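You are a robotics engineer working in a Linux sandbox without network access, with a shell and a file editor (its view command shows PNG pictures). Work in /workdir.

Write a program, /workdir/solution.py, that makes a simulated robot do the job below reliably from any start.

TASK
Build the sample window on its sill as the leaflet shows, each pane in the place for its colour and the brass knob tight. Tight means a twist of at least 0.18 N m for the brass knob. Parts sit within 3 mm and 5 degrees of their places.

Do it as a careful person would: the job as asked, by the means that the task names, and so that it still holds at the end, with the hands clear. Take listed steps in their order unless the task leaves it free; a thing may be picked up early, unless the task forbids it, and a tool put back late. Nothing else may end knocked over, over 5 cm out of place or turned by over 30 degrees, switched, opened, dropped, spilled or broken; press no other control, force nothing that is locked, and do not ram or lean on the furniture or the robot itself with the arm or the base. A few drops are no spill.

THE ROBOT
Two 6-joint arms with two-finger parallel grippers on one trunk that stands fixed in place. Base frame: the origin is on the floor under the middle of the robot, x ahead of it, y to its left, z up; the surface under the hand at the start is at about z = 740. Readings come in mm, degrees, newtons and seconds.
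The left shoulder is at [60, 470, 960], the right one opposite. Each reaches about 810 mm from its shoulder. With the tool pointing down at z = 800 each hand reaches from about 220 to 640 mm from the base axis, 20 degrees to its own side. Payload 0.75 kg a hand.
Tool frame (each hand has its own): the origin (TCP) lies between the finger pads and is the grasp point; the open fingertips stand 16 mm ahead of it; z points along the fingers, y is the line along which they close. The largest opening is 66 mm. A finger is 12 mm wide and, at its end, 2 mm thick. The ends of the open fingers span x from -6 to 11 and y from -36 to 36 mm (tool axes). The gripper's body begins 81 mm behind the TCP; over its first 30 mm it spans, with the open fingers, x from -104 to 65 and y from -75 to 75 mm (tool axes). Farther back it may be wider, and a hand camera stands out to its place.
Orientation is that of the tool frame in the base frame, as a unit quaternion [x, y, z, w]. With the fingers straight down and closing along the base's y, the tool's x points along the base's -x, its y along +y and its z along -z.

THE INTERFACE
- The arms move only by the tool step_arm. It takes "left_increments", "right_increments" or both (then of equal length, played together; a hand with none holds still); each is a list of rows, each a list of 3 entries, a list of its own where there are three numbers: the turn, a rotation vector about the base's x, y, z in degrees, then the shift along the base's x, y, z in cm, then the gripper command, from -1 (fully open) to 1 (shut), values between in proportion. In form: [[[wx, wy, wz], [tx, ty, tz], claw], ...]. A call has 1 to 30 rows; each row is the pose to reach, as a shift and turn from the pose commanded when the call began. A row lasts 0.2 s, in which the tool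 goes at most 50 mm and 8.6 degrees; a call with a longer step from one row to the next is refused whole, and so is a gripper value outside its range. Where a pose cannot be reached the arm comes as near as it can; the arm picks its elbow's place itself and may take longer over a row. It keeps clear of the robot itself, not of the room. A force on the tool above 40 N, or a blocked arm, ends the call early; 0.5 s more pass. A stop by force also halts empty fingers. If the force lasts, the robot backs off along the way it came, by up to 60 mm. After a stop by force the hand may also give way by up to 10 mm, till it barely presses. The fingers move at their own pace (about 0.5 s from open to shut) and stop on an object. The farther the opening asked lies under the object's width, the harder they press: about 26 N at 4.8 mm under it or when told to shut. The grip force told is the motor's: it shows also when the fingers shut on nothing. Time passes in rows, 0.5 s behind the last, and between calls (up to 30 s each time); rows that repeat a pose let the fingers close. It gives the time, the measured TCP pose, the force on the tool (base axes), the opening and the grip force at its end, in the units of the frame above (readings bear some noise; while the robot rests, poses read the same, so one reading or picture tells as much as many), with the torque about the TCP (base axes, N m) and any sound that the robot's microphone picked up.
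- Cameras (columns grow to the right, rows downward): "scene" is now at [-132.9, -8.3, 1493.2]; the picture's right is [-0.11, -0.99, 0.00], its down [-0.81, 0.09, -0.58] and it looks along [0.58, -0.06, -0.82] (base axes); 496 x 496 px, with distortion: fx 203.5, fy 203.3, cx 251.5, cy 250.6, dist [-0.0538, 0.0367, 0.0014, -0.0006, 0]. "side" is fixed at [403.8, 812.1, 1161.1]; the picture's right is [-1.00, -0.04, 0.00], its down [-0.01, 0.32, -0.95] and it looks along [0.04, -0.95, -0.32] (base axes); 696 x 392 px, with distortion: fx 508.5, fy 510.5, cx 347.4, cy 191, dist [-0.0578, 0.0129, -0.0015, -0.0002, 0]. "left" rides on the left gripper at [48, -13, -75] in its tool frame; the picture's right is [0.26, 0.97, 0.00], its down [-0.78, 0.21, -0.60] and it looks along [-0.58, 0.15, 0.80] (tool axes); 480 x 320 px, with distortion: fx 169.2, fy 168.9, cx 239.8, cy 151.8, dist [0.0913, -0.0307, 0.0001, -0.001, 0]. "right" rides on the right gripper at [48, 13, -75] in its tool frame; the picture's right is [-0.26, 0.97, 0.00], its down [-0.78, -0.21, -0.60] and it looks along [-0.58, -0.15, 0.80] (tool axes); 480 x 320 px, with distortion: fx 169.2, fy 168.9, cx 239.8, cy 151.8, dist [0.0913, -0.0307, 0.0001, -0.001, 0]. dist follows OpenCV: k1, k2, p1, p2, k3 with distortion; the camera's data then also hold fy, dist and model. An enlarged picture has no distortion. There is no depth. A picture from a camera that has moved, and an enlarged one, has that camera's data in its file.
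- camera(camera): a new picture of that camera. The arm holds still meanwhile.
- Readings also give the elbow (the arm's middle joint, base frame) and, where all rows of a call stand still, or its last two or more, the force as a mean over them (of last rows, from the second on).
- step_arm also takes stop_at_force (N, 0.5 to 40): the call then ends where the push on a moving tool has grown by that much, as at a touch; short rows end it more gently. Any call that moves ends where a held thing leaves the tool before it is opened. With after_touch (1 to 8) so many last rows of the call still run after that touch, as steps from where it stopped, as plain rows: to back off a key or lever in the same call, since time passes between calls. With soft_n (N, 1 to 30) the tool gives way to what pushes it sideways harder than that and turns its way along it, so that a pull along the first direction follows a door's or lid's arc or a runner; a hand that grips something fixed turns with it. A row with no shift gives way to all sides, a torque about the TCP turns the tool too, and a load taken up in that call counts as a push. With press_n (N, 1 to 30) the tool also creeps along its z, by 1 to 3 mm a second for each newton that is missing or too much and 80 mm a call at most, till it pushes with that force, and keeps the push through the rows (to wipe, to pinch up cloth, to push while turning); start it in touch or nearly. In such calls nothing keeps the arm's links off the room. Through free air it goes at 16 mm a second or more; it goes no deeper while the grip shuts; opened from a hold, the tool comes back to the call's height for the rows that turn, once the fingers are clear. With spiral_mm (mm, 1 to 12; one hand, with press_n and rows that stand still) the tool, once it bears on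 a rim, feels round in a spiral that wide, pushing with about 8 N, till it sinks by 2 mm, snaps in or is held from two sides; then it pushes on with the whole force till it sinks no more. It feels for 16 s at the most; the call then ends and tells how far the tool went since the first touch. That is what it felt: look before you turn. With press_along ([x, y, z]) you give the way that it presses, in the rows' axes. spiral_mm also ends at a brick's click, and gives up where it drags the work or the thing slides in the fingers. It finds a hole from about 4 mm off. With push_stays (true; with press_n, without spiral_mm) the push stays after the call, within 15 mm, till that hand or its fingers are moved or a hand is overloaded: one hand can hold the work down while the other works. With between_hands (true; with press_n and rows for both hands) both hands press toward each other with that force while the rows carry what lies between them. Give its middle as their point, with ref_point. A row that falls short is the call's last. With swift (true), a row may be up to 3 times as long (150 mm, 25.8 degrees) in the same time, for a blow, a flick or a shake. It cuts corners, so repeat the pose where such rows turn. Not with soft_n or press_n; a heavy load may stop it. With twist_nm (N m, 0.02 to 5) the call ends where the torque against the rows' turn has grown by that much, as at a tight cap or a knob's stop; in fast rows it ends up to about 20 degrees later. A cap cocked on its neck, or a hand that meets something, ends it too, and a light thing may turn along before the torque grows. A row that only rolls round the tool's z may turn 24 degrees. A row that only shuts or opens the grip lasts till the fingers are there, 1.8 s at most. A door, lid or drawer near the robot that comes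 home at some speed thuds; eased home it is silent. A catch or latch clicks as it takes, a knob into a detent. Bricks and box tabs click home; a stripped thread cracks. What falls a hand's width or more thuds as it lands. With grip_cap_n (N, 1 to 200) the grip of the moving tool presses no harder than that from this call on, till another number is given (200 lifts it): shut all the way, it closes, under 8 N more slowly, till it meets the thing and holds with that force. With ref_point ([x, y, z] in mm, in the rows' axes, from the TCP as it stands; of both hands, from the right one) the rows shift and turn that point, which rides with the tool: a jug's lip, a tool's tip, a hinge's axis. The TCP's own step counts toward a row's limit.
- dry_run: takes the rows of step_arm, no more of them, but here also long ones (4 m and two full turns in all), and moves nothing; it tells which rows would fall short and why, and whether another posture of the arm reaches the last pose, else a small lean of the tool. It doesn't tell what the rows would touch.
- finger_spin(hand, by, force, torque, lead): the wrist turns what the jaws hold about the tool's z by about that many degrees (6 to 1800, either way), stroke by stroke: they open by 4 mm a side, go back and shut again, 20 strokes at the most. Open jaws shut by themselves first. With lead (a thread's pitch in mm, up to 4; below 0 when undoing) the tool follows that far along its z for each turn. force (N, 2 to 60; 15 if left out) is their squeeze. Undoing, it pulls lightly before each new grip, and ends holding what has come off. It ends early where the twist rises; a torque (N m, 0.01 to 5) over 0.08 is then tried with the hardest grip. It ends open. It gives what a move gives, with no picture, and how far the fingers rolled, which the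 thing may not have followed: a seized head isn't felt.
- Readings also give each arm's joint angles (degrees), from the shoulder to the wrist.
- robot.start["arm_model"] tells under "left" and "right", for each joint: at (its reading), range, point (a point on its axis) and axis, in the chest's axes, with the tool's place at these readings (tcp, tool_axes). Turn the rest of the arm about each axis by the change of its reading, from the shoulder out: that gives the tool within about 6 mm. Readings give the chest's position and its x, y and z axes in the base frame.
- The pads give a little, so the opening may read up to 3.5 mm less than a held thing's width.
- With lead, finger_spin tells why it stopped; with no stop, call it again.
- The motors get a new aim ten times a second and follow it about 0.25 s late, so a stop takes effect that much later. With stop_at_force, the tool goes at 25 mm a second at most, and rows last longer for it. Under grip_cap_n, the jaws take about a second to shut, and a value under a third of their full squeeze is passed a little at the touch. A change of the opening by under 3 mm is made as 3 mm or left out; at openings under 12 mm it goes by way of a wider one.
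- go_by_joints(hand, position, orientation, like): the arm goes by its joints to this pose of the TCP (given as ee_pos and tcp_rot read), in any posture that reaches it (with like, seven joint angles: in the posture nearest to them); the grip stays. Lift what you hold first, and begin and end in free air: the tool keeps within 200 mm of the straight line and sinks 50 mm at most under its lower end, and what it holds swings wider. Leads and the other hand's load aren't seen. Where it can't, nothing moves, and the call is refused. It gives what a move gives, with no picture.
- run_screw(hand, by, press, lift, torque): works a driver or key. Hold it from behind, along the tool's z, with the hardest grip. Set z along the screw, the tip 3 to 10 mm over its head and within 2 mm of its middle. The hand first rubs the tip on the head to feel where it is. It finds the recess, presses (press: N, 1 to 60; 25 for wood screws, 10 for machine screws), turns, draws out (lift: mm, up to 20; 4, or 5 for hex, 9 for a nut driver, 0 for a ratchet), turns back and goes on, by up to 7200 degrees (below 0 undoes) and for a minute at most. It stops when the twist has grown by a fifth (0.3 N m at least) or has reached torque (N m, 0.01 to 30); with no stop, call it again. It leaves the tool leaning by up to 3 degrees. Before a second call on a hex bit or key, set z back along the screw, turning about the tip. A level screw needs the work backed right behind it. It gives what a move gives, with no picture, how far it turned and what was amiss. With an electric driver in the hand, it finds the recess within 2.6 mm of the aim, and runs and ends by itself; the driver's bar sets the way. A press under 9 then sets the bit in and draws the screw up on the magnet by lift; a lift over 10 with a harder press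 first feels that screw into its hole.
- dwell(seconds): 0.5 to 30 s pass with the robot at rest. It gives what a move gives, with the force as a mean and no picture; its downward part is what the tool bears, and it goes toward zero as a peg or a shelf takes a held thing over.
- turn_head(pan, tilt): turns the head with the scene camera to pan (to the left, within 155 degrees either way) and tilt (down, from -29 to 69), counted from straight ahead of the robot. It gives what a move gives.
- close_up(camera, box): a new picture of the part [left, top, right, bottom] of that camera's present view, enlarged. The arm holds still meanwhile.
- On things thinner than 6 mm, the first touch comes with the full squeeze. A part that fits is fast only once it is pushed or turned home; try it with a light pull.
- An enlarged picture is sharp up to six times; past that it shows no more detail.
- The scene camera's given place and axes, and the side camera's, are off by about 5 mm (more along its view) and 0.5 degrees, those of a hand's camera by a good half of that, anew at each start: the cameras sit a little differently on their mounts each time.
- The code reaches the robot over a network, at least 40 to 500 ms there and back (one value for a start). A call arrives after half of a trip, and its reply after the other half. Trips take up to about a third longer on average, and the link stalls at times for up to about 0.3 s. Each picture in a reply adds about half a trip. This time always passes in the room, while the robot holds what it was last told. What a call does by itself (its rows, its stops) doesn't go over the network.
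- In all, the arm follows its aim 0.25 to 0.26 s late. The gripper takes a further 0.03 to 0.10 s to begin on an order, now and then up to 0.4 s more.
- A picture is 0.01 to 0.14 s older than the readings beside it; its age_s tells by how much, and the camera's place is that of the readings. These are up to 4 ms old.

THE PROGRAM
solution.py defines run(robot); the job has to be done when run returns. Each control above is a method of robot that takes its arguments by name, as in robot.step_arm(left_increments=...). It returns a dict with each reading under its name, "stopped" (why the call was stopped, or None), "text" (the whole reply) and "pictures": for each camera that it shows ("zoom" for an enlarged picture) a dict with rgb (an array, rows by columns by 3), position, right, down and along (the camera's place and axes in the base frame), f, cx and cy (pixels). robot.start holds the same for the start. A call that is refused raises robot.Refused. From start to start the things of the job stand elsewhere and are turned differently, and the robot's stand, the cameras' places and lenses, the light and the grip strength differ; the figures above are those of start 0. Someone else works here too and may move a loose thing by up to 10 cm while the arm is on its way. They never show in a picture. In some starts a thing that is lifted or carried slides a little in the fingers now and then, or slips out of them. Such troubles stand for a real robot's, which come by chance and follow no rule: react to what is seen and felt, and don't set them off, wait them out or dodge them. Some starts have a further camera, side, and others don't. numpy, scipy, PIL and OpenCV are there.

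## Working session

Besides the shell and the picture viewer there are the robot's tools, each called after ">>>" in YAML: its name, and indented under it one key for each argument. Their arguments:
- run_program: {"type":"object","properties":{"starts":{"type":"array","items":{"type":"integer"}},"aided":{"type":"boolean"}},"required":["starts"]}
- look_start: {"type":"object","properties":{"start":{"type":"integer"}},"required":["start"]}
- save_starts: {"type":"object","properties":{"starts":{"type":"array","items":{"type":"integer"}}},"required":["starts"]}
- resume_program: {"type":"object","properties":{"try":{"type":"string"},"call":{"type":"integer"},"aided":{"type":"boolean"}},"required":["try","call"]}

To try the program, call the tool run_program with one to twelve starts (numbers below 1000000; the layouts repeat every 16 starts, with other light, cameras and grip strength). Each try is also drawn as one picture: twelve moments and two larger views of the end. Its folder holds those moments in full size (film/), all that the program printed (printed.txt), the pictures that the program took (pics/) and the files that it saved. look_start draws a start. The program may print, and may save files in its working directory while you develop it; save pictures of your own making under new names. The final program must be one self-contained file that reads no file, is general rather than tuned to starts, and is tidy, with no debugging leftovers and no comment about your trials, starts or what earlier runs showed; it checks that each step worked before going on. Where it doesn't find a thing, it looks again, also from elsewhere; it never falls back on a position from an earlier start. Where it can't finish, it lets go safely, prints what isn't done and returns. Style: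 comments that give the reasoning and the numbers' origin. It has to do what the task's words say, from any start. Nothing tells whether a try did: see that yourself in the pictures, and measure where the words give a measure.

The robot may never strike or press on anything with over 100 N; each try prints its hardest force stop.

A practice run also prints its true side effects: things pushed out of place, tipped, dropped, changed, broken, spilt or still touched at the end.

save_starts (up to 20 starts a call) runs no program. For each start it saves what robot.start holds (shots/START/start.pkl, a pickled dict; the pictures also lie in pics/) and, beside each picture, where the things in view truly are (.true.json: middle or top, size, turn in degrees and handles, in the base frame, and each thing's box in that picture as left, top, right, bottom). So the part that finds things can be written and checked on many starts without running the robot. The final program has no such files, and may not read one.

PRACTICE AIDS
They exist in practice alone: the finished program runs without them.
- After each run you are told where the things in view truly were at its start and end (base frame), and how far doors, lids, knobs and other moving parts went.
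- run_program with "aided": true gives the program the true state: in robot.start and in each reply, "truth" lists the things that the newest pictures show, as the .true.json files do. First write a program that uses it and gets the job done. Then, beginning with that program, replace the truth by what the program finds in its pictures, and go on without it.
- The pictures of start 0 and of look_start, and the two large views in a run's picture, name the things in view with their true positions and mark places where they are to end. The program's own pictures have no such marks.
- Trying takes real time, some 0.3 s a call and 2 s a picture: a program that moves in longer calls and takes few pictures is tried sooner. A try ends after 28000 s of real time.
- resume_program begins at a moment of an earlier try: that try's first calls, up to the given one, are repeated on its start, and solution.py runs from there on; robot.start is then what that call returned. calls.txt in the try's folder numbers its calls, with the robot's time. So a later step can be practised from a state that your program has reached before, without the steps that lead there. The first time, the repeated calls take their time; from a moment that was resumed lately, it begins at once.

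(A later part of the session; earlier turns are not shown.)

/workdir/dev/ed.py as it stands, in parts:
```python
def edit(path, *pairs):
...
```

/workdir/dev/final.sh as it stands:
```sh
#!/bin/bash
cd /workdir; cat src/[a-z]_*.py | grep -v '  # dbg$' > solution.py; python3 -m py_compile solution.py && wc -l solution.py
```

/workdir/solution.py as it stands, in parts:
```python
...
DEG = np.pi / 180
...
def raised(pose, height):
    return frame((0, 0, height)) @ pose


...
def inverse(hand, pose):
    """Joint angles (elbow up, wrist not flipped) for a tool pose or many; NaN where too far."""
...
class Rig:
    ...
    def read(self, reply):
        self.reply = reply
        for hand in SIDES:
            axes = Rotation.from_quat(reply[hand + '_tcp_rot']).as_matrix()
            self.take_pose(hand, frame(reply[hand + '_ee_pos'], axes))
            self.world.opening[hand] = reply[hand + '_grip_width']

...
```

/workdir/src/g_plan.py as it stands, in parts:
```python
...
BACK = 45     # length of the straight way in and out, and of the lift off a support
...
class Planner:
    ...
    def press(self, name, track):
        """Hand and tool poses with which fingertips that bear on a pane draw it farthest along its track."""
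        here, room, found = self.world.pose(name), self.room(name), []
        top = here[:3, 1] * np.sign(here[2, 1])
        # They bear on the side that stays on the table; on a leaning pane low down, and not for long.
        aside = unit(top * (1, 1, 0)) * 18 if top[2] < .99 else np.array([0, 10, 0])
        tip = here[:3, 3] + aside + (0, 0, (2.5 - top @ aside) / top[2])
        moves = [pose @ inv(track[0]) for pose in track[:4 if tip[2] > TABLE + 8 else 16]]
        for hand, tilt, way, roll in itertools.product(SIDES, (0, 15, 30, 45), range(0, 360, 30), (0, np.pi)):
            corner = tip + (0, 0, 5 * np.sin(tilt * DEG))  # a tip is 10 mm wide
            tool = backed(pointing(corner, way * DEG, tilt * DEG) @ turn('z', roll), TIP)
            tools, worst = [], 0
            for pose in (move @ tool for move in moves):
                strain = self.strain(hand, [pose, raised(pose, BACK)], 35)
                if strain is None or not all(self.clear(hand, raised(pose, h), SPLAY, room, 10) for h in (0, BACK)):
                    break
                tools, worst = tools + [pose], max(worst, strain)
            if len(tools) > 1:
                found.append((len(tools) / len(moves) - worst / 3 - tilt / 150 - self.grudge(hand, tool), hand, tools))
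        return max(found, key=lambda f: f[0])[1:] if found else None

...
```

```bash
cd /workdir; python3 - <<'E'
exec(open('dev/ed.py').read())
edit('g_plan.py',("""                strain = self.strain(hand, [pose, raised(pose, BACK)], 35)
                if strain is None or not all(""","""                bent = inverse(hand, pose)[2] > 45 * DEG  # a straighter arm is stiff along itself, and presses hard
                strain = self.strain(hand, [pose, raised(pose, BACK)], 35) if bent else None
                if strain is None or not all("""))
E
dev/final.sh; awk 'length>120{print FILENAME": "FNR": "length}' solution.py; grep -n "dbg\|print(" solution.py; python3 -m pyflakes solution.py 2>&1 | head; diff dev/final_038.py solution.py
```

```text
2610 solution.py
2564:                print(f'Setback: {setback}.')
2606:                print(f'Stopped, because {setback}.')
2610:    print(f'Not done: {"; ".join(faults)}.' if faults else 'The window is built and the knob is tight.')
python3.13: No module named pyflakes
19c19,20
< from scipy.spatial import ConvexHull
---
> from scipy.sparse import csgraph
> from scipy.spatial import ConvexHull, KDTree
238c239
< TABLE_TOP = box((165, 1000), pm(750), (700, TABLE), 'table')
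---
> TABLE_TOP = box((165, 1000), pm(750), (700, TABLE), 'table')  # all the room that it may take up
338a340,342
>     # Flat on the table, only one of a pane's two faces tints it.
>     flat = (piece[0] == 0) & (normal[1, :, 2] > .99) & (depth[0] < depth[1] + 15)
>     cover[flat] = 1 - np.sqrt(1 - cover[flat])
529a534
>         self.brink = None  # the table's front right corner, once it is measured closely
914a920,922
> FLAT_TONES = {'bronze': (-.11, .07, -.02), 'green': (-.1, -.03, .095),
>               'blue': (-.07, -.15, -.03), 'frosted': (.25, 0, 0)}  # flat on the table, the panes are paler
> TONES.update({f'fallen {tint}': TONES[tint] + [(mean, (.07, .012, .01))] for tint, mean in FLAT_TONES.items()})
915a924
> BARE = 6.5     # log odds for the table of a colour within 2.5 of its spreads
1070c1079
<             bare |= shown & (sight.likely[0, index] > 6.5)
---
>             bare |= shown & (sight.likely[0, index] > BARE)
1079a1089,1104
>     def brink(self, pictures):
>         """Measures to a millimetre where the table's colour ends on the right, near its front corner."""
>         low, high = self.world.table.corners.min(0), self.world.table.corners.max(0)
>         cells = np.array([[(low[0] + x, low[1] + y, TABLE) for x in range(40, 200, 4)] for y in range(40, -41, -1)])
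>         votes = np.zeros(len(cells))
>         for sight in self.sights(pictures, True):
>             index, shown = sight.index(cells)
>             votes += (shown * np.sign(sight.likely[0, index] - BARE)).sum(1)
>         last, eye, rim = np.cumsum(votes).argmax(), self.world.scene_camera[:3, 3], DECK.corners.max(0)
>         hidden = eye[0] + (rim - eye)[0] * (TABLE - eye[2]) / (rim - eye)[2]  # by the deck, up to this x
>         front = low[0] - 12 if low[0] > hidden + 25 else TABLE_TOP.corners[:, 0].min()
>         if not 5 < last < len(cells) - 5:
>             raise Setback("the table's edge is not in sight")
>         self.world.brink = front, cells[last, 0, 1]
>         self.world.table = box((low[0], high[0]), (cells[last, 0, 1], high[1]), (low[2], TABLE), 'table')
> 
1125a1151
>             good &= (places[:, 0] < 780) | (not fallen)  # beyond all reach, and the wall looks like bronze
1226c1252
<         guise = [(np.eye(4), s) for s in SHAPES[PARTS[name]]]
---
>         guise = [(np.eye(4), Solid(s.corners, f'fallen {name}') if name in OPACITY else s) for s in SHAPES[PARTS[name]]]
1333a1360
> SPLAY = 26    # opening of fingers whose tips bear on a flat pane
1438a1466,1470
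> def place_of(name):
>     """x and z on the sill of the first place that a part fits."""
>     return next(place for names, *place in STEPS if name in names)
> 
> 
1486a1519,1521
>     def things(self, names):
>         return sum((part_boxes(name).at(self.world.pose(name)) for name in names), Boxes.of([]))
> 
1490,1491c1525,1526
<         return sum((part_boxes(n).at(self.world.pose(n)) for n in names),
<                    Boxes.of((np.eye(4), s) for s in (TABLE_TOP, DECK)))
---
>         shift = np.subtract(self.world.brink, TABLE_TOP.corners.min(0)[:2] + 2) if self.world.brink else (0, 0)
>         return Boxes.of([(frame((*shift, 0)), TABLE_TOP)]) + self.DECK + self.things(names)
1538c1573,1574
<         if awkward(tool) or hopeless(hand, ways):
---
>         flat_pane = name in OPACITY and abs(pose[2, 1]) > .99  # there is no other way to take that
>         if awkward(tool) and not flat_pane or hopeless(hand, ways):
1794a1831,1888
>     def track(self, name, seats):
>         """Poses through which a fallen pane slides to where it juts over the table's right edge; or None.
> 
>         It is wider than the fingers open, so only there can it be taken. The track keeps 25 mm from
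>         other things where it can, and rather crosses loose parts than fixed ones.
>         """
>         world, here, room = self.world, self.world.pose(name), self.room(name)
>         level = Rotation.align_vectors((0, 0, np.sign(here[2, 1])), here[:3, 1])[0].as_matrix()
>         flat = lying(name, frame(axes=level @ here[:3, :3]))
>         front, edge = world.table.corners.min(0)[:2]
>         places = [(x, y) for x in np.arange(front + 30, 700, 15) for y in np.arange(edge + 30, 450, 15)]
>         places = np.array([here[:2, 3]] + places)
>         prism, costs = Boxes.of([(flat, box(pm(55.5), pm(60), pm(36), 'white'))]), 1 + (places[:, 0] < 250)
>         loose = [n for n in world.load_of(None) if PARTS[n] in RESTS]
>         for names, weight in (set(world.load_of(None)) - {name, *loose}, 1), (loose, .15):
>             things = self.things(names)
>             gaps = np.array([prism.at(frame((*place, TABLE))).clearance(things, 25) for place in places])
>             costs = costs + weight * (((25 - gaps) / 10) ** 2 + 30 * (gaps < 1))
>         steps = KDTree(places).sparse_distance_matrix(KDTree(places), 22, output_type='coo_matrix')
>         totals, before = csgraph.dijkstra(steps.multiply(costs), indices=0, return_predecessors=True)
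>         # Its middle stays 14 mm or more on the table, and it juts 4 mm farther than the fingers need.
>         ends, brinks = [], np.flatnonzero((places[:, 1] == places[1, 1]) & (places[:, 0] < 500) & (totals < np.inf))
>         for k, inset, yaw in itertools.product(brinks[::2], (22, 14), range(-60, 91, 30)):
>             end = frame((places[k, 0], edge + inset, TABLE)) @ turn('z', yaw * DEG) @ flat
>             if picks := self.picks(name, frame((0, 4, 0)) @ end, room):
>                 ends.append((totals[k] / 100 + abs(yaw) / 15 + 3 / len(picks) - inset / 8, k, yaw, end, picks))
>         targets = self.places(name, seats, [(hand, g) for hand, g in self.grips(name)])
>         for _, k, yaw, end, picks in sorted(ends, key=lambda e: e[0]):
>             if self.handover(name, picks, targets):
>                 track = [places[k]]
>                 while (k := before[k]) > 0:
>                     track.append(places[k])
>                 track = [frame((*place, TABLE)) @ flat for place in [places[0]] + track[:0:-1]]
>                 return track + [between(track[-1], end, share) for share in np.linspace(0, 1, 3 + abs(yaw) // 10)[1:]]
>         return None
> 
>     def press(self, name, track):
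>         """Hand and tool poses with which fingertips that bear on a pane draw it farthest along its track."""
>         here, room, found = self.world.pose(name), self.room(name), []
>         top = here[:3, 1] * np.sign(here[2, 1])
>         # They bear on the side that stays on the table; on a leaning pane low down, and not for long.
>         aside = unit(top * (1, 1, 0)) * 18 if top[2] < .99 else np.array([0, 10, 0])
>         tip = here[:3, 3] + aside + (0, 0, (2.5 - top @ aside) / top[2])
>         moves = [pose @ inv(track[0]) for pose in track[:4 if tip[2] > TABLE + 8 else 16]]
>         for hand, tilt, way, roll in itertools.product(SIDES, (0, 15, 30, 45), range(0, 360, 30), (0, np.pi)):
>             corner = tip + (0, 0, 5 * np.sin(tilt * DEG))  # a tip is 10 mm wide
>             tool = backed(pointing(corner, way * DEG, tilt * DEG) @ turn('z', roll), TIP)
>             tools, worst = [], 0
>             for pose in (move @ tool for move in moves):
>                 bent = inverse(hand, pose)[2] > 45 * DEG  # a straighter arm is stiff along itself, and presses hard
>                 strain = self.strain(hand, [pose, raised(pose, BACK)], 35) if bent else None
>                 if strain is None or not all(self.clear(hand, raised(pose, h), SPLAY, room, 10) for h in (0, BACK)):
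>                     break
>                 tools, worst = tools + [pose], max(worst, strain)
>             if len(tools) > 1:
>                 found.append((len(tools) / len(moves) - worst / 3 - tilt / 150 - self.grudge(hand, tool), hand, tools))
>         return max(found, key=lambda f: f[0])[1:] if found else None
> 
1858a1953
> PRESS = 6       # aimed this far under a pane's face, the soft arm bears on it with 5 to 15 N
1882,1883c1977,1979
<     def go(self, hand, pose):
<         corners = self.planner.path(hand, pose)
---
>     def go(self, hand, *poses):
>         """Goes to the first of these poses to which there is a free way."""
>         corners = next(filter(None, (self.planner.path(hand, pose) for pose in poses)), None)
2053,2054c2149,2153
<         self.planner.tried.append((hand, world.pose(name) @ grip.pose))
<         self.go(hand, backed(world.pose(name) @ grip.pose, BACK))
---
>         near, far = (backed(world.pose(name) @ grip.pose, distance) for distance in (BACK, 2 * BACK))
>         self.planner.tried.append((hand, backed(near, -BACK)))
>         # For a deep grip the fingers flank the part even at the near pose, and may find no way there.
>         roomy = self.planner.clear(hand, far, FULL_OPENING, self.planner.room(), 15, 15)
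>         self.go(hand, near, far if roomy else near)
2177a2277,2316
>     def drag(self, name):
>         """Slides a fallen pane a stretch toward the table's edge. False if there is no way on."""
>         rig, world = self.rig, self.world
>         if not world.brink:
>             self.park('right')
>             self.finder.brink(rig.shots(('scene', world.table.corners.min(0) + (100, 0, 20), 110)))
>         track = self.planner.track(name, seats_for(world.pose('sill'), name, *place_of(name)))
>         if track is None or norm(gap(track[0], track[-1]) / spread(3, 5)) < 1:
>             return False
>         lane = sum((part_boxes(name).at(raised(pose, 5)) for pose in track[2:]), Boxes.of([]))
>         for part in LOOSE:
>             if world.carrier.get(part, 'lost') is None and self.planner.things([part]).clearance(lane) < 1:
>                 self.fetch(part, lane)
>         plan = self.planner.press(name, track)
>         if plan is None:
>             return False
>         hand, tools = plan
>         self.park(OTHER[hand])
>         rig.grip(hand, SPLAY, 3)
>         self.go(hand, raised(tools[0], BACK))
>         if not self.finder.stayed(name, self.watch(hand, name)):
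>             raise Setback(f'the {name} is not where it was')
>         rig.reach(hand, raised(tools[0], 6), [(0, 0, TIP)], 3)
>         rig.slide(hand, raised(tools[0], -PRESS), 2, False)
>         rig.glide(hand, [world.readings_for(hand, raised(between(a, b, share), -PRESS))
>                          for a, b in zip(tools, tools[1:]) for share in (.25, .5, .75, 1)], False)
>         lag = (tools[-1] - world.pose(hand))[:3, 3] * (1, 1, 0)
>         end = raised(tools[-1], -PRESS)
>         rig.slide(hand, frame(lag * min(1, 6 / norm(lag))) @ end, 2, False, end)
>         rig.slide(hand, raised(world.pose(hand), BACK), 5, False)
>         goal = track[len(tools) - 1]
>         self.finder.stand(name, goal)
>         self.recover(name, self.watch(hand, name) + self.tiles())
>         if name not in world.carrier:
>             raise Setback(f'the {name} is not to be found')
>         if norm((world.pose(name) - goal)[:2, 3]) > 10 + norm((goal - track[0])[:2, 3]) / 2:
>             self.planner.tried.append((hand, tools[0]))
>             raise Setback(f'the {name} does not slide')
>         return True
> 
2271c2410
<         for _ in range(8):
---
>         for _ in range(16):
2291a2431,2432
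>             return True
>         if name in OPACITY and carrier is None and self.drag(name):
```

```bash
cd /workdir; cp solution.py dev/final_042.py; rm -rf dev/src_042; cp -r src dev/src_042; python3 -c "
import importlib.util,time
t=time.time(); s=importlib.util.spec_from_file_location('s','solution.py'); m=importlib.util.module_from_spec(s); s.loader.exec_module(m); print('ok',time.time()-t)"
```

```text
ok 0.2918572425842285
```

>>> run_program:
  starts: [160,161,162,163,164,165,166,167]

```text
start 160: the program ran to its end; ended at 2036 s after 1164 calls; force stops 0; side effects: none; picture: runs/042_start160/film.png
truly, at the start (base frame, mm): window stile middle [646.0, 276.0, 837.0], turned -80.0 degrees; window mullion middle [577.0, 264.0, 845.0], turned -80.0 degrees; window stile middle [508.0, 252.0, 837.0], turned 100.0 degrees; frosted pane middle [563.0, -293.0, 781.0], turned -88.0 degrees; bronze pane middle [463.0, -296.0, 781.0], turned -88.0 degrees; tinted pane middle [613.0, -291.0, 781.0], turned -88.0 degrees; solar pane middle [513.0, -294.0, 781.0], turned -88.0 degrees; glazing bar middle [359.0, 83.0, 748.0], turned -92.0 degrees; glazing bar middle [336.0, -92.0, 748.0], turned -134.0 degrees; head rail middle [427.0, -16.0, 749.0], turned -96.0 degrees; brass knob middle [412.0, 176.0, 752.0], turned 57.0 degrees; pane block middle [538.0, -294.0, 750.0], turned -88.0 degrees; window sill middle [525.0, -10.0, 755.0], turned -90.0 degrees
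truly, at the end (base frame, mm): window stile middle [525.0, 114.0, 839.0], turned -90.0 degrees; window mullion middle [525.0, -10.0, 848.0], turned -92.0 degrees; window stile middle [525.0, -134.0, 839.0], turned 90.0 degrees; frosted pane middle [525.0, 52.0, 802.0], turned -90.0 degrees; bronze pane middle [525.0, -72.0, 802.0], turned -90.0 degrees; tinted pane middle [525.0, 52.0, 884.0], turned -90.0 degrees; solar pane middle [524.0, -72.0, 884.0], turned -90.0 degrees; glazing bar middle [525.0, 52.0, 843.0], turned -90.0 degrees; glazing bar middle [525.0, -73.0, 843.0], turned 90.0 degrees; head rail middle [524.0, -10.0, 926.0], turned -90.0 degrees; brass knob middle [525.0, -10.0, 947.0], turned 102.0 degrees; pane block middle [536.0, -294.0, 750.0], turned -88.0 degrees
The window is built and the knob is tight.

start 161: the program ran to its end; ended at 1980 s after 1009 calls; force stops 0; side effects: none; picture: runs/042_start161/film.png
truly, at the start (base frame, mm): window stile middle [489.0, 217.0, 837.0], turned -96.0 degrees; window mullion middle [419.0, 223.0, 845.0], turned -96.0 degrees; window stile middle [350.0, 230.0, 837.0], turned 84.0 degrees; frosted pane middle [554.0, -334.0, 781.0], turned -90.0 degrees; bronze pane middle [454.0, -334.0, 781.0], turned -90.0 degrees; tinted pane middle [604.0, -333.0, 781.0], turned -90.0 degrees; solar pane middle [504.0, -334.0, 781.0], turned -90.0 degrees; glazing bar middle [340.0, 367.0, 748.0], turned -174.0 degrees; glazing bar middle [294.0, -259.0, 748.0], turned 122.0 degrees; head rail middle [381.0, -78.0, 749.0], turned -86.0 degrees; brass knob middle [287.0, 2.0, 752.0], turned 103.0 degrees; post block middle [419.0, 223.0, 754.0], turned -96.0 degrees; window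 sill middle [475.0, -60.0, 755.0], turned -90.0 degrees; pane block middle [529.0, -334.0, 750.0], turned -90.0 degrees; leaflet middle [763.0, 43.0, 873.0], turned -84.0 degrees
truly, at the end (base frame, mm): window stile middle [475.0, 64.0, 839.0], turned -90.0 degrees; window mullion middle [475.0, -60.0, 848.0], turned -92.0 degrees; window stile middle [475.0, -184.0, 839.0], turned 89.0 degrees; frosted pane middle [475.0, 2.0, 802.0], turned -90.0 degrees; bronze pane middle [475.0, -123.0, 802.0], turned -90.0 degrees; tinted pane middle [475.0, 2.0, 884.0], turned -89.0 degrees; solar pane middle [475.0, -122.0, 884.0], turned -90.0 degrees; glazing bar middle [475.0, 2.0, 843.0], turned -90.0 degrees; glazing bar middle [475.0, -122.0, 843.0], turned -90.0 degrees; head rail middle [475.0, -60.0, 926.0], turned 90.0 degrees; brass knob middle [475.0, -60.0, 947.0], turned -4.0 degrees; pane block middle [529.0, -334.0, 750.0], turned -90.0 degrees; post block middle [420.0, 223.0, 754.0], turned -96.0 degrees
The window is built and the knob is tight.

start 162: the program ran to its end; ended at 1787 s after 1207 calls; force stops 0; side effects: none; picture: runs/042_start162/film.png
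truly, at the start (base frame, mm): window stile middle [546.0, 335.0, 837.0], turned -97.0 degrees; window mullion middle [476.0, 344.0, 845.0], turned -97.0 degrees; window stile middle [407.0, 353.0, 837.0], turned 83.0 degrees; frosted pane middle [468.0, -258.0, 781.0], turned -93.0 degrees; bronze pane middle [368.0, -252.0, 781.0], turned -93.0 degrees; tinted pane middle [518.0, -261.0, 781.0], turned -93.0 degrees; solar pane middle [418.0, -255.0, 781.0], turned -93.0 degrees; glazing bar middle [248.0, 105.0, 748.0], turned 88.0 degrees; glazing bar middle [247.0, -49.0, 748.0], turned 95.0 degrees; head rail middle [339.0, 7.0, 749.0], turned -84.0 degrees; brass knob middle [307.0, 211.0, 752.0], turned -129.0 degrees; post block middle [476.0, 344.0, 754.0], turned -97.0 degrees; window sill middle [475.0, 40.0, 755.0], turned -90.0 degrees; pane block middle [443.0, -257.0, 750.0], turned -93.0 degrees; leaflet middle [711.0, 24.0, 873.0], turned -95.0 degrees
truly, at the end (base frame, mm): window stile middle [475.0, 164.0, 839.0], turned -90.0 degrees; window mullion middle [474.0, 40.0, 848.0], turned 89.0 degrees; window stile middle [475.0, -84.0, 839.0], turned 90.0 degrees; frosted pane middle [475.0, 103.0, 802.0], turned -90.0 degrees; bronze pane middle [475.0, -22.0, 802.0], turned 90.0 degrees; tinted pane middle [475.0, 102.0, 884.0], turned -90.0 degrees; solar pane middle [475.0, -22.0, 884.0], turned -90.0 degrees; glazing bar middle [475.0, 103.0, 843.0], turned 90.0 degrees; glazing bar middle [475.0, -22.0, 843.0], turned 90.0 degrees; head rail middle [475.0, 40.0, 926.0], turned -90.0 degrees; brass knob middle [474.0, 40.0, 947.0], turned -64.0 degrees; post block middle [476.0, 344.0, 754.0], turned -97.0 degrees; pane block middle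 [443.0, -257.0, 750.0], turned -93.0 degrees
The window is built and the knob is tight.

start 163: the program ran to its end; ended at 1777 s after 1226 calls; force stops 0; side effects: none; picture: runs/042_start163/film.png
truly, at the start (base frame, mm): window stile middle [644.0, 289.0, 837.0], turned -60.0 degrees; window mullion middle [583.0, 254.0, 845.0], turned -60.0 degrees; window stile middle [523.0, 219.0, 837.0], turned 120.0 degrees; frosted pane middle [533.0, -392.0, 781.0], turned -66.0 degrees; bronze pane middle [442.0, -434.0, 781.0], turned -66.0 degrees; tinted pane middle [579.0, -372.0, 781.0], turned -66.0 degrees; solar pane middle [488.0, -413.0, 781.0], turned -66.0 degrees; glazing bar middle [299.0, -149.0, 748.0], turned -97.0 degrees; glazing bar middle [365.0, -93.0, 748.0], turned -94.0 degrees; head rail middle [418.0, -72.0, 749.0], turned -90.0 degrees; brass knob middle [400.0, -264.0, 752.0], turned -63.0 degrees; window sill middle [525.0, -60.0, 755.0], turned -90.0 degrees; pane block middle [511.0, -403.0, 750.0], turned -66.0 degrees; post block middle [583.0, 254.0, 754.0], turned -60.0 degrees
truly, at the end (base frame, mm): window stile middle [525.0, 64.0, 839.0], turned -90.0 degrees; window mullion middle [525.0, -60.0, 848.0], turned -92.0 degrees; window stile middle [525.0, -184.0, 839.0], turned 90.0 degrees; frosted pane middle [525.0, 3.0, 802.0], turned -90.0 degrees; bronze pane middle [525.0, -122.0, 802.0], turned -90.0 degrees; tinted pane middle [525.0, 3.0, 884.0], turned 90.0 degrees; solar pane middle [525.0, -122.0, 884.0], turned -90.0 degrees; glazing bar middle [525.0, 3.0, 843.0], turned 90.0 degrees; glazing bar middle [525.0, -122.0, 843.0], turned -90.0 degrees; head rail middle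 [525.0, -59.0, 926.0], turned -90.0 degrees; brass knob middle [525.0, -60.0, 947.0], turned 155.0 degrees; pane block middle [510.0, -403.0, 750.0], turned -66.0 degrees
Setback: the right arm cannot reach there.
The window is built and the knob is tight.

start 164: the program ran to its end; ended at 2420 s after 1229 calls; force stops 0; side effects: none; picture: runs/042_start164/film.png
truly, at the start (base frame, mm): window stile middle [496.0, 308.0, 837.0], turned -82.0 degrees; window mullion middle [427.0, 298.0, 845.0], turned -82.0 degrees; window stile middle [358.0, 289.0, 837.0], turned 98.0 degrees; frosted pane middle [441.0, -285.0, 781.0], turned -89.0 degrees; bronze pane middle [341.0, -287.0, 781.0], turned -89.0 degrees; tinted pane middle [491.0, -285.0, 781.0], turned -89.0 degrees; solar pane middle [391.0, -286.0, 781.0], turned -89.0 degrees; glazing bar middle [315.0, 415.0, 748.0], turned -7.0 degrees; glazing bar middle [362.0, -162.0, 748.0], turned 180.0 degrees; head rail middle [300.0, 27.0, 749.0], turned -93.0 degrees; brass knob middle [538.0, 20.0, 752.0], turned 44.0 degrees; pane block middle [416.0, -286.0, 750.0], turned -89.0 degrees; window sill middle [425.0, 40.0, 755.0], turned -90.0 degrees; post block middle [427.0, 298.0, 754.0], turned -82.0 degrees
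truly, at the end (base frame, mm): window stile middle [425.0, -84.0, 839.0], turned 90.0 degrees; window mullion middle [425.0, 40.0, 848.0], turned -92.0 degrees; window stile middle [425.0, 164.0, 839.0], turned -90.0 degrees; frosted pane middle [426.0, 103.0, 802.0], turned -90.0 degrees; bronze pane middle [425.0, -22.0, 802.0], turned 90.0 degrees; tinted pane middle [425.0, 102.0, 884.0], turned -90.0 degrees; solar pane middle [425.0, -22.0, 884.0], turned -90.0 degrees; glazing bar middle [425.0, 103.0, 843.0], turned 90.0 degrees; glazing bar middle [425.0, -22.0, 843.0], turned 90.0 degrees; head rail middle [425.0, 40.0, 926.0], turned -90.0 degrees; brass knob middle [425.0, 40.0, 947.0], turned -149.0 degrees; post block middle [427.0, 298.0, 754.0], turned -83.0 degrees; pane block middle [416.0, -286.0, 750.0], turned -89.0 degrees
Setback: the far stile is not where it was.
Setback: the right arm cannot reach there.
Setback: the knob slipped out of the left hand.
The window is built and the knob is tight.

start 165: the program ran to its end; ended at 1680 s after 1127 calls; force stops 0; side effects: none; picture: runs/042_start165/film.png
truly, at the start (base frame, mm): window stile middle [633.0, 176.0, 837.0], turned -108.0 degrees; window mullion middle [567.0, 198.0, 845.0], turned -108.0 degrees; window stile middle [500.0, 221.0, 837.0], turned 72.0 degrees; frosted pane middle [564.0, -423.0, 781.0], turned -123.0 degrees; bronze pane middle [481.0, -368.0, 781.0], turned -123.0 degrees; tinted pane middle [606.0, -450.0, 781.0], turned -123.0 degrees; solar pane middle [523.0, -395.0, 781.0], turned -123.0 degrees; glazing bar middle [386.0, 156.0, 748.0], turned -84.0 degrees; glazing bar middle [346.0, -315.0, 748.0], turned 36.0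 degrees; head rail middle [420.0, -93.0, 749.0], turned -85.0 degrees; brass knob middle [359.0, -22.0, 752.0], turned 170.0 degrees; pane block middle [543.0, -409.0, 750.0], turned -123.0 degrees
truly, at the end (base frame, mm): window stile middle [525.0, -184.0, 839.0], turned 89.0 degrees; window mullion middle [525.0, -60.0, 848.0], turned -92.0 degrees; window stile middle [525.0, 64.0, 839.0], turned -90.0 degrees; frosted pane middle [525.0, 2.0, 802.0], turned -90.0 degrees; bronze pane middle [524.0, -122.0, 802.0], turned -90.0 degrees; tinted pane middle [525.0, 2.0, 884.0], turned -90.0 degrees; solar pane middle [524.0, -122.0, 884.0], turned -90.0 degrees; glazing bar middle [525.0, 2.0, 843.0], turned -90.0 degrees; glazing bar middle [524.0, -122.0, 843.0], turned 90.0 degrees; head rail middle [525.0, -60.0, 926.0], turned -90.0 degrees; brass knob middle [525.0, -60.0, 947.0], turned 71.0 degrees; pane block middle [543.0, -409.0, 750.0], turned -123.0 degrees
Setback: the right arm cannot reach there.
The window is built and the knob is tight.

start 166: the program ran to its end; ended at 1691 s after 1043 calls; force stops 0; side effects: none; picture: runs/042_start166/film.png
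truly, at the start (base frame, mm): window stile middle [462.0, 373.0, 837.0], turned -72.0 degrees; window mullion middle [395.0, 352.0, 845.0], turned -72.0 degrees; window stile middle [329.0, 331.0, 837.0], turned 108.0 degrees; frosted pane middle [399.0, -254.0, 781.0], turned -90.0 degrees; bronze pane middle [299.0, -254.0, 781.0], turned -90.0 degrees; tinted pane middle [449.0, -254.0, 781.0], turned -90.0 degrees; solar pane middle [349.0, -254.0, 781.0], turned -90.0 degrees; glazing bar middle [229.0, 68.0, 748.0], turned 78.0 degrees; glazing bar middle [322.0, -133.0, 748.0], turned 23.0 degrees; head rail middle [311.0, 98.0, 749.0], turned -94.0 degrees; brass knob middle [551.0, 77.0, 752.0], turned 95.0 degrees; window sill middle [425.0, 90.0, 755.0], turned -90.0 degrees; post block middle [395.0, 352.0, 754.0], turned -72.0 degrees; pane block middle [374.0, -254.0, 750.0], turned -90.0 degrees; leaflet middle [722.0, 167.0, 873.0], turned -102.0 degrees
truly, at the end (base frame, mm): window stile middle [425.0, -34.0, 839.0], turned 90.0 degrees; window mullion middle [425.0, 90.0, 848.0], turned -92.0 degrees; window stile middle [425.0, 214.0, 839.0], turned -91.0 degrees; frosted pane middle [425.0, 152.0, 802.0], turned -90.0 degrees; bronze pane middle [425.0, 27.0, 802.0], turned 90.0 degrees; tinted pane middle [425.0, 152.0, 884.0], turned -90.0 degrees; solar pane middle [424.0, 28.0, 884.0], turned -90.0 degrees; glazing bar middle [425.0, 152.0, 843.0], turned 90.0 degrees; glazing bar middle [425.0, 28.0, 843.0], turned -90.0 degrees; head rail middle [425.0, 89.0, 926.0], turned -90.0 degrees; brass knob middle [425.0, 90.0, 947.0], turned 37.0 degrees; post block middle [396.0, 352.0, 754.0], turned -72.0 degrees; pane block middle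 [375.0, -254.0, 750.0], turned -90.0 degrees
Setback: the knob is not where it was.
The window is built and the knob is tight.

start 167: the program ran to its end; ended at 2050 s after 1093 calls; force stops 0; side effects: none; picture: runs/042_start167/film.png
truly, at the start (base frame, mm): window stile middle [569.0, 197.0, 837.0], turned -73.0 degrees; window mullion middle [503.0, 176.0, 845.0], turned -73.0 degrees; window stile middle [436.0, 155.0, 837.0], turned 107.0 degrees; frosted pane middle [570.0, -405.0, 781.0], turned -72.0 degrees; bronze pane middle [475.0, -436.0, 781.0], turned -72.0 degrees; tinted pane middle [617.0, -389.0, 781.0], turned -72.0 degrees; solar pane middle [522.0, -420.0, 781.0], turned -72.0 degrees; glazing bar middle [282.0, -97.0, 748.0], turned -77.0 degrees; glazing bar middle [582.0, -158.0, 748.0], turned -100.0 degrees; head rail middle [361.0, -74.0, 749.0], turned 92.0 degrees; brass knob middle [573.0, 4.0, 752.0], turned -34.0 degrees; pane block middle [546.0, -412.0, 750.0], turned -72.0 degrees; window sill middle [475.0, -110.0, 755.0], turned -90.0 degrees; leaflet middle [784.0, -194.0, 873.0], turned -91.0 degrees
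truly, at the end (base frame, mm): window stile middle [475.0, 14.0, 839.0], turned -91.0 degrees; window mullion middle [475.0, -110.0, 848.0], turned -92.0 degrees; window stile middle [475.0, -234.0, 839.0], turned 90.0 degrees; frosted pane middle [475.0, -47.0, 802.0], turned 90.0 degrees; bronze pane middle [475.0, -173.0, 802.0], turned 90.0 degrees; tinted pane middle [476.0, -49.0, 884.0], turned 90.0 degrees; solar pane middle [475.0, -173.0, 884.0], turned 90.0 degrees; glazing bar middle [475.0, -48.0, 843.0], turned 90.0 degrees; glazing bar middle [475.0, -172.0, 843.0], turned -90.0 degrees; head rail middle [475.0, -110.0, 926.0], turned 90.0 degrees; brass knob middle [476.0, -110.0, 947.0], turned -17.0 degrees; pane block middle [546.0, -412.0, 750.0], turned -72.0 degrees
The window is built and the knob is tight.
```

View /workdir/runs/042_start164/film.png

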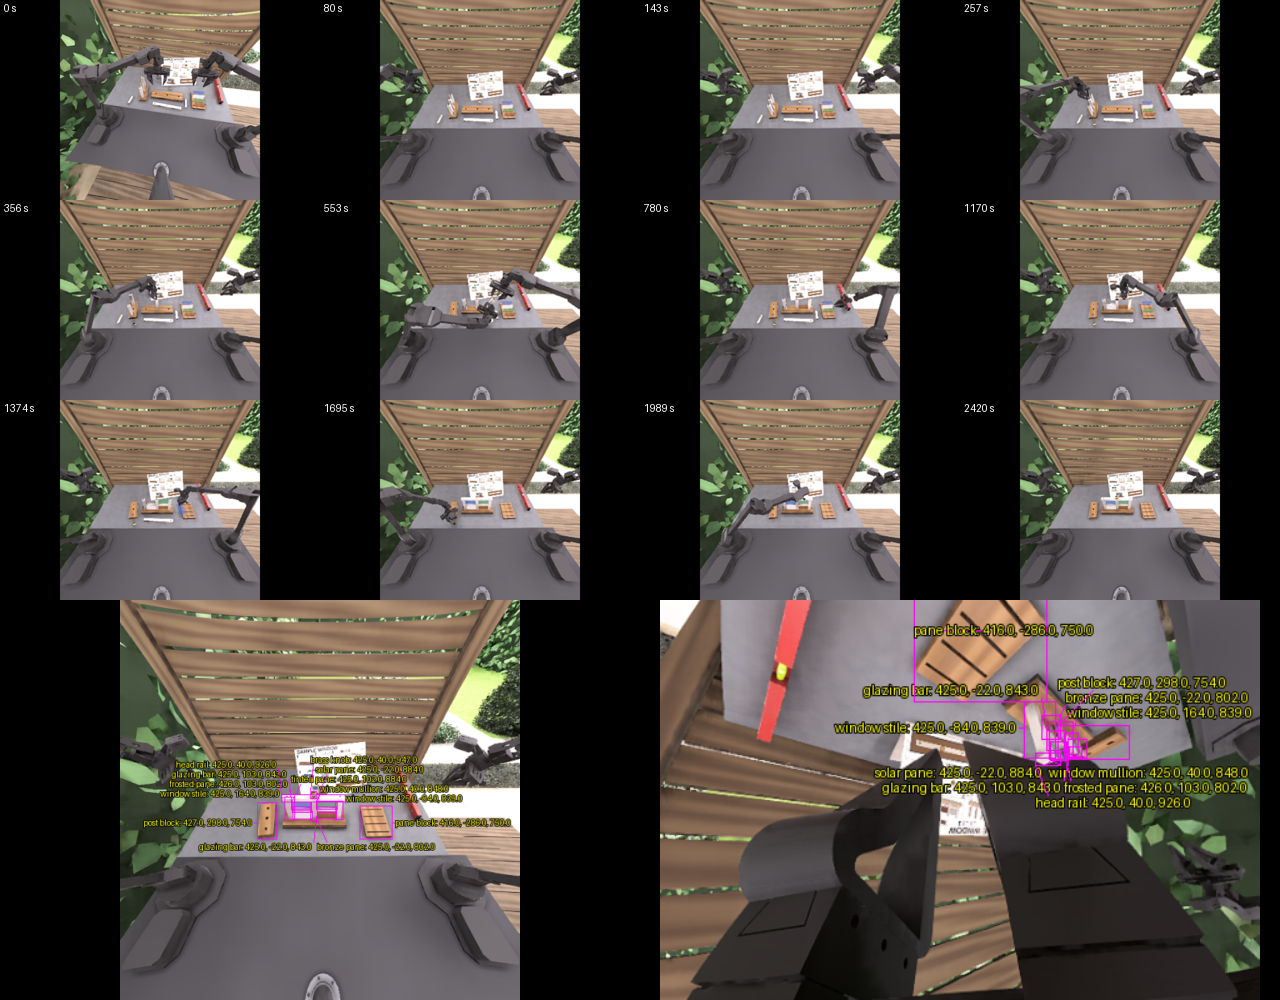

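```bash
cd /workdir; for n in 160 161 162 163 164 165 166 167; do echo "== $n"; cat runs/042_start$n/printed.txt | head; ls runs/042_start$n/film | tail -3 | tr '\n' ' '; done
```

```text
== 160
The window is built and the knob is tight.
09_1459s.png 10_1797s.png 11_2036s.png == 161
The window is built and the knob is tight.
09_1394s.png 10_1722s.png 11_1980s.png == 162
The window is built and the knob is tight.
09_1361s.png 10_1592s.png 11_1787s.png == 163
Setback: the right arm cannot reach there.
The window is built and the knob is tight.
09_1319s.png 10_1542s.png 11_1777s.png == 164
Setback: the far stile is not where it was.
Setback: the right arm cannot reach there.
Setback: the knob slipped out of the left hand.
The window is built and the knob is tight.
09_1695s.png 10_1989s.png 11_2420s.png == 165
Setback: the right arm cannot reach there.
The window is built and the knob is tight.
09_1236s.png 10_1447s.png 11_1680s.png == 166
Setback: the knob is not where it was.
The window is built and the knob is tight.
09_1344s.png 10_1492s.png 11_1691s.png == 167
The window is built and the knob is tight.
09_1536s.png 10_1793s.png 11_2050s.png 
```

```bash
cd /workdir; grep -H Setback runs/038_*/printed.txt runs/037_*/printed.txt | cut -c1-120 | head -40; cmp solution.py dev/final_042.py && echo same
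```

```text
runs/038_start100/printed.txt:Setback: the knob is not where it was.
runs/038_start100/printed.txt:Setback: the far stile is not where it was.
runs/038_start101/printed.txt:Setback: the left arm has no free way.
runs/038_start101/printed.txt:Setback: the frosted cannot be seated as it is held.
runs/038_start102/printed.txt:Setback: the left arm has no free way.
runs/038_start102/printed.txt:Setback: the right arm cannot reach there.
runs/038_start104/printed.txt:Setback: the left arm has no free way.
runs/038_start108/printed.txt:Setback: the frosted slipped out of the right hand.
runs/038_start108/printed.txt:Setback: the frosted is out of reach.
runs/038_start108/printed.txt:Setback: the frosted is out of reach.
runs/038_start108/printed.txt:Setback: the frosted is out of reach.
runs/038_start108/printed.txt:Setback: the frosted is out of reach.
runs/038_start108/printed.txt:Setback: the frosted is out of reach.
runs/038_start108/printed.txt:Setback: the frosted is out of reach.
runs/038_start108/printed.txt:Setback: the frosted is out of reach.
runs/038_start96/printed.txt:Setback: the blue or the sill is not where it should be.
runs/038_start96/printed.txt:Setback: the blue is not where it was.
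runs/038_start96/printed.txt:Setback: the blue is not between the fingers.
runs/037_start87/printed.txt:Setback: the second bar is not where it was.
runs/037_start93/printed.txt:Setback: the rail is not where it was.
same
```

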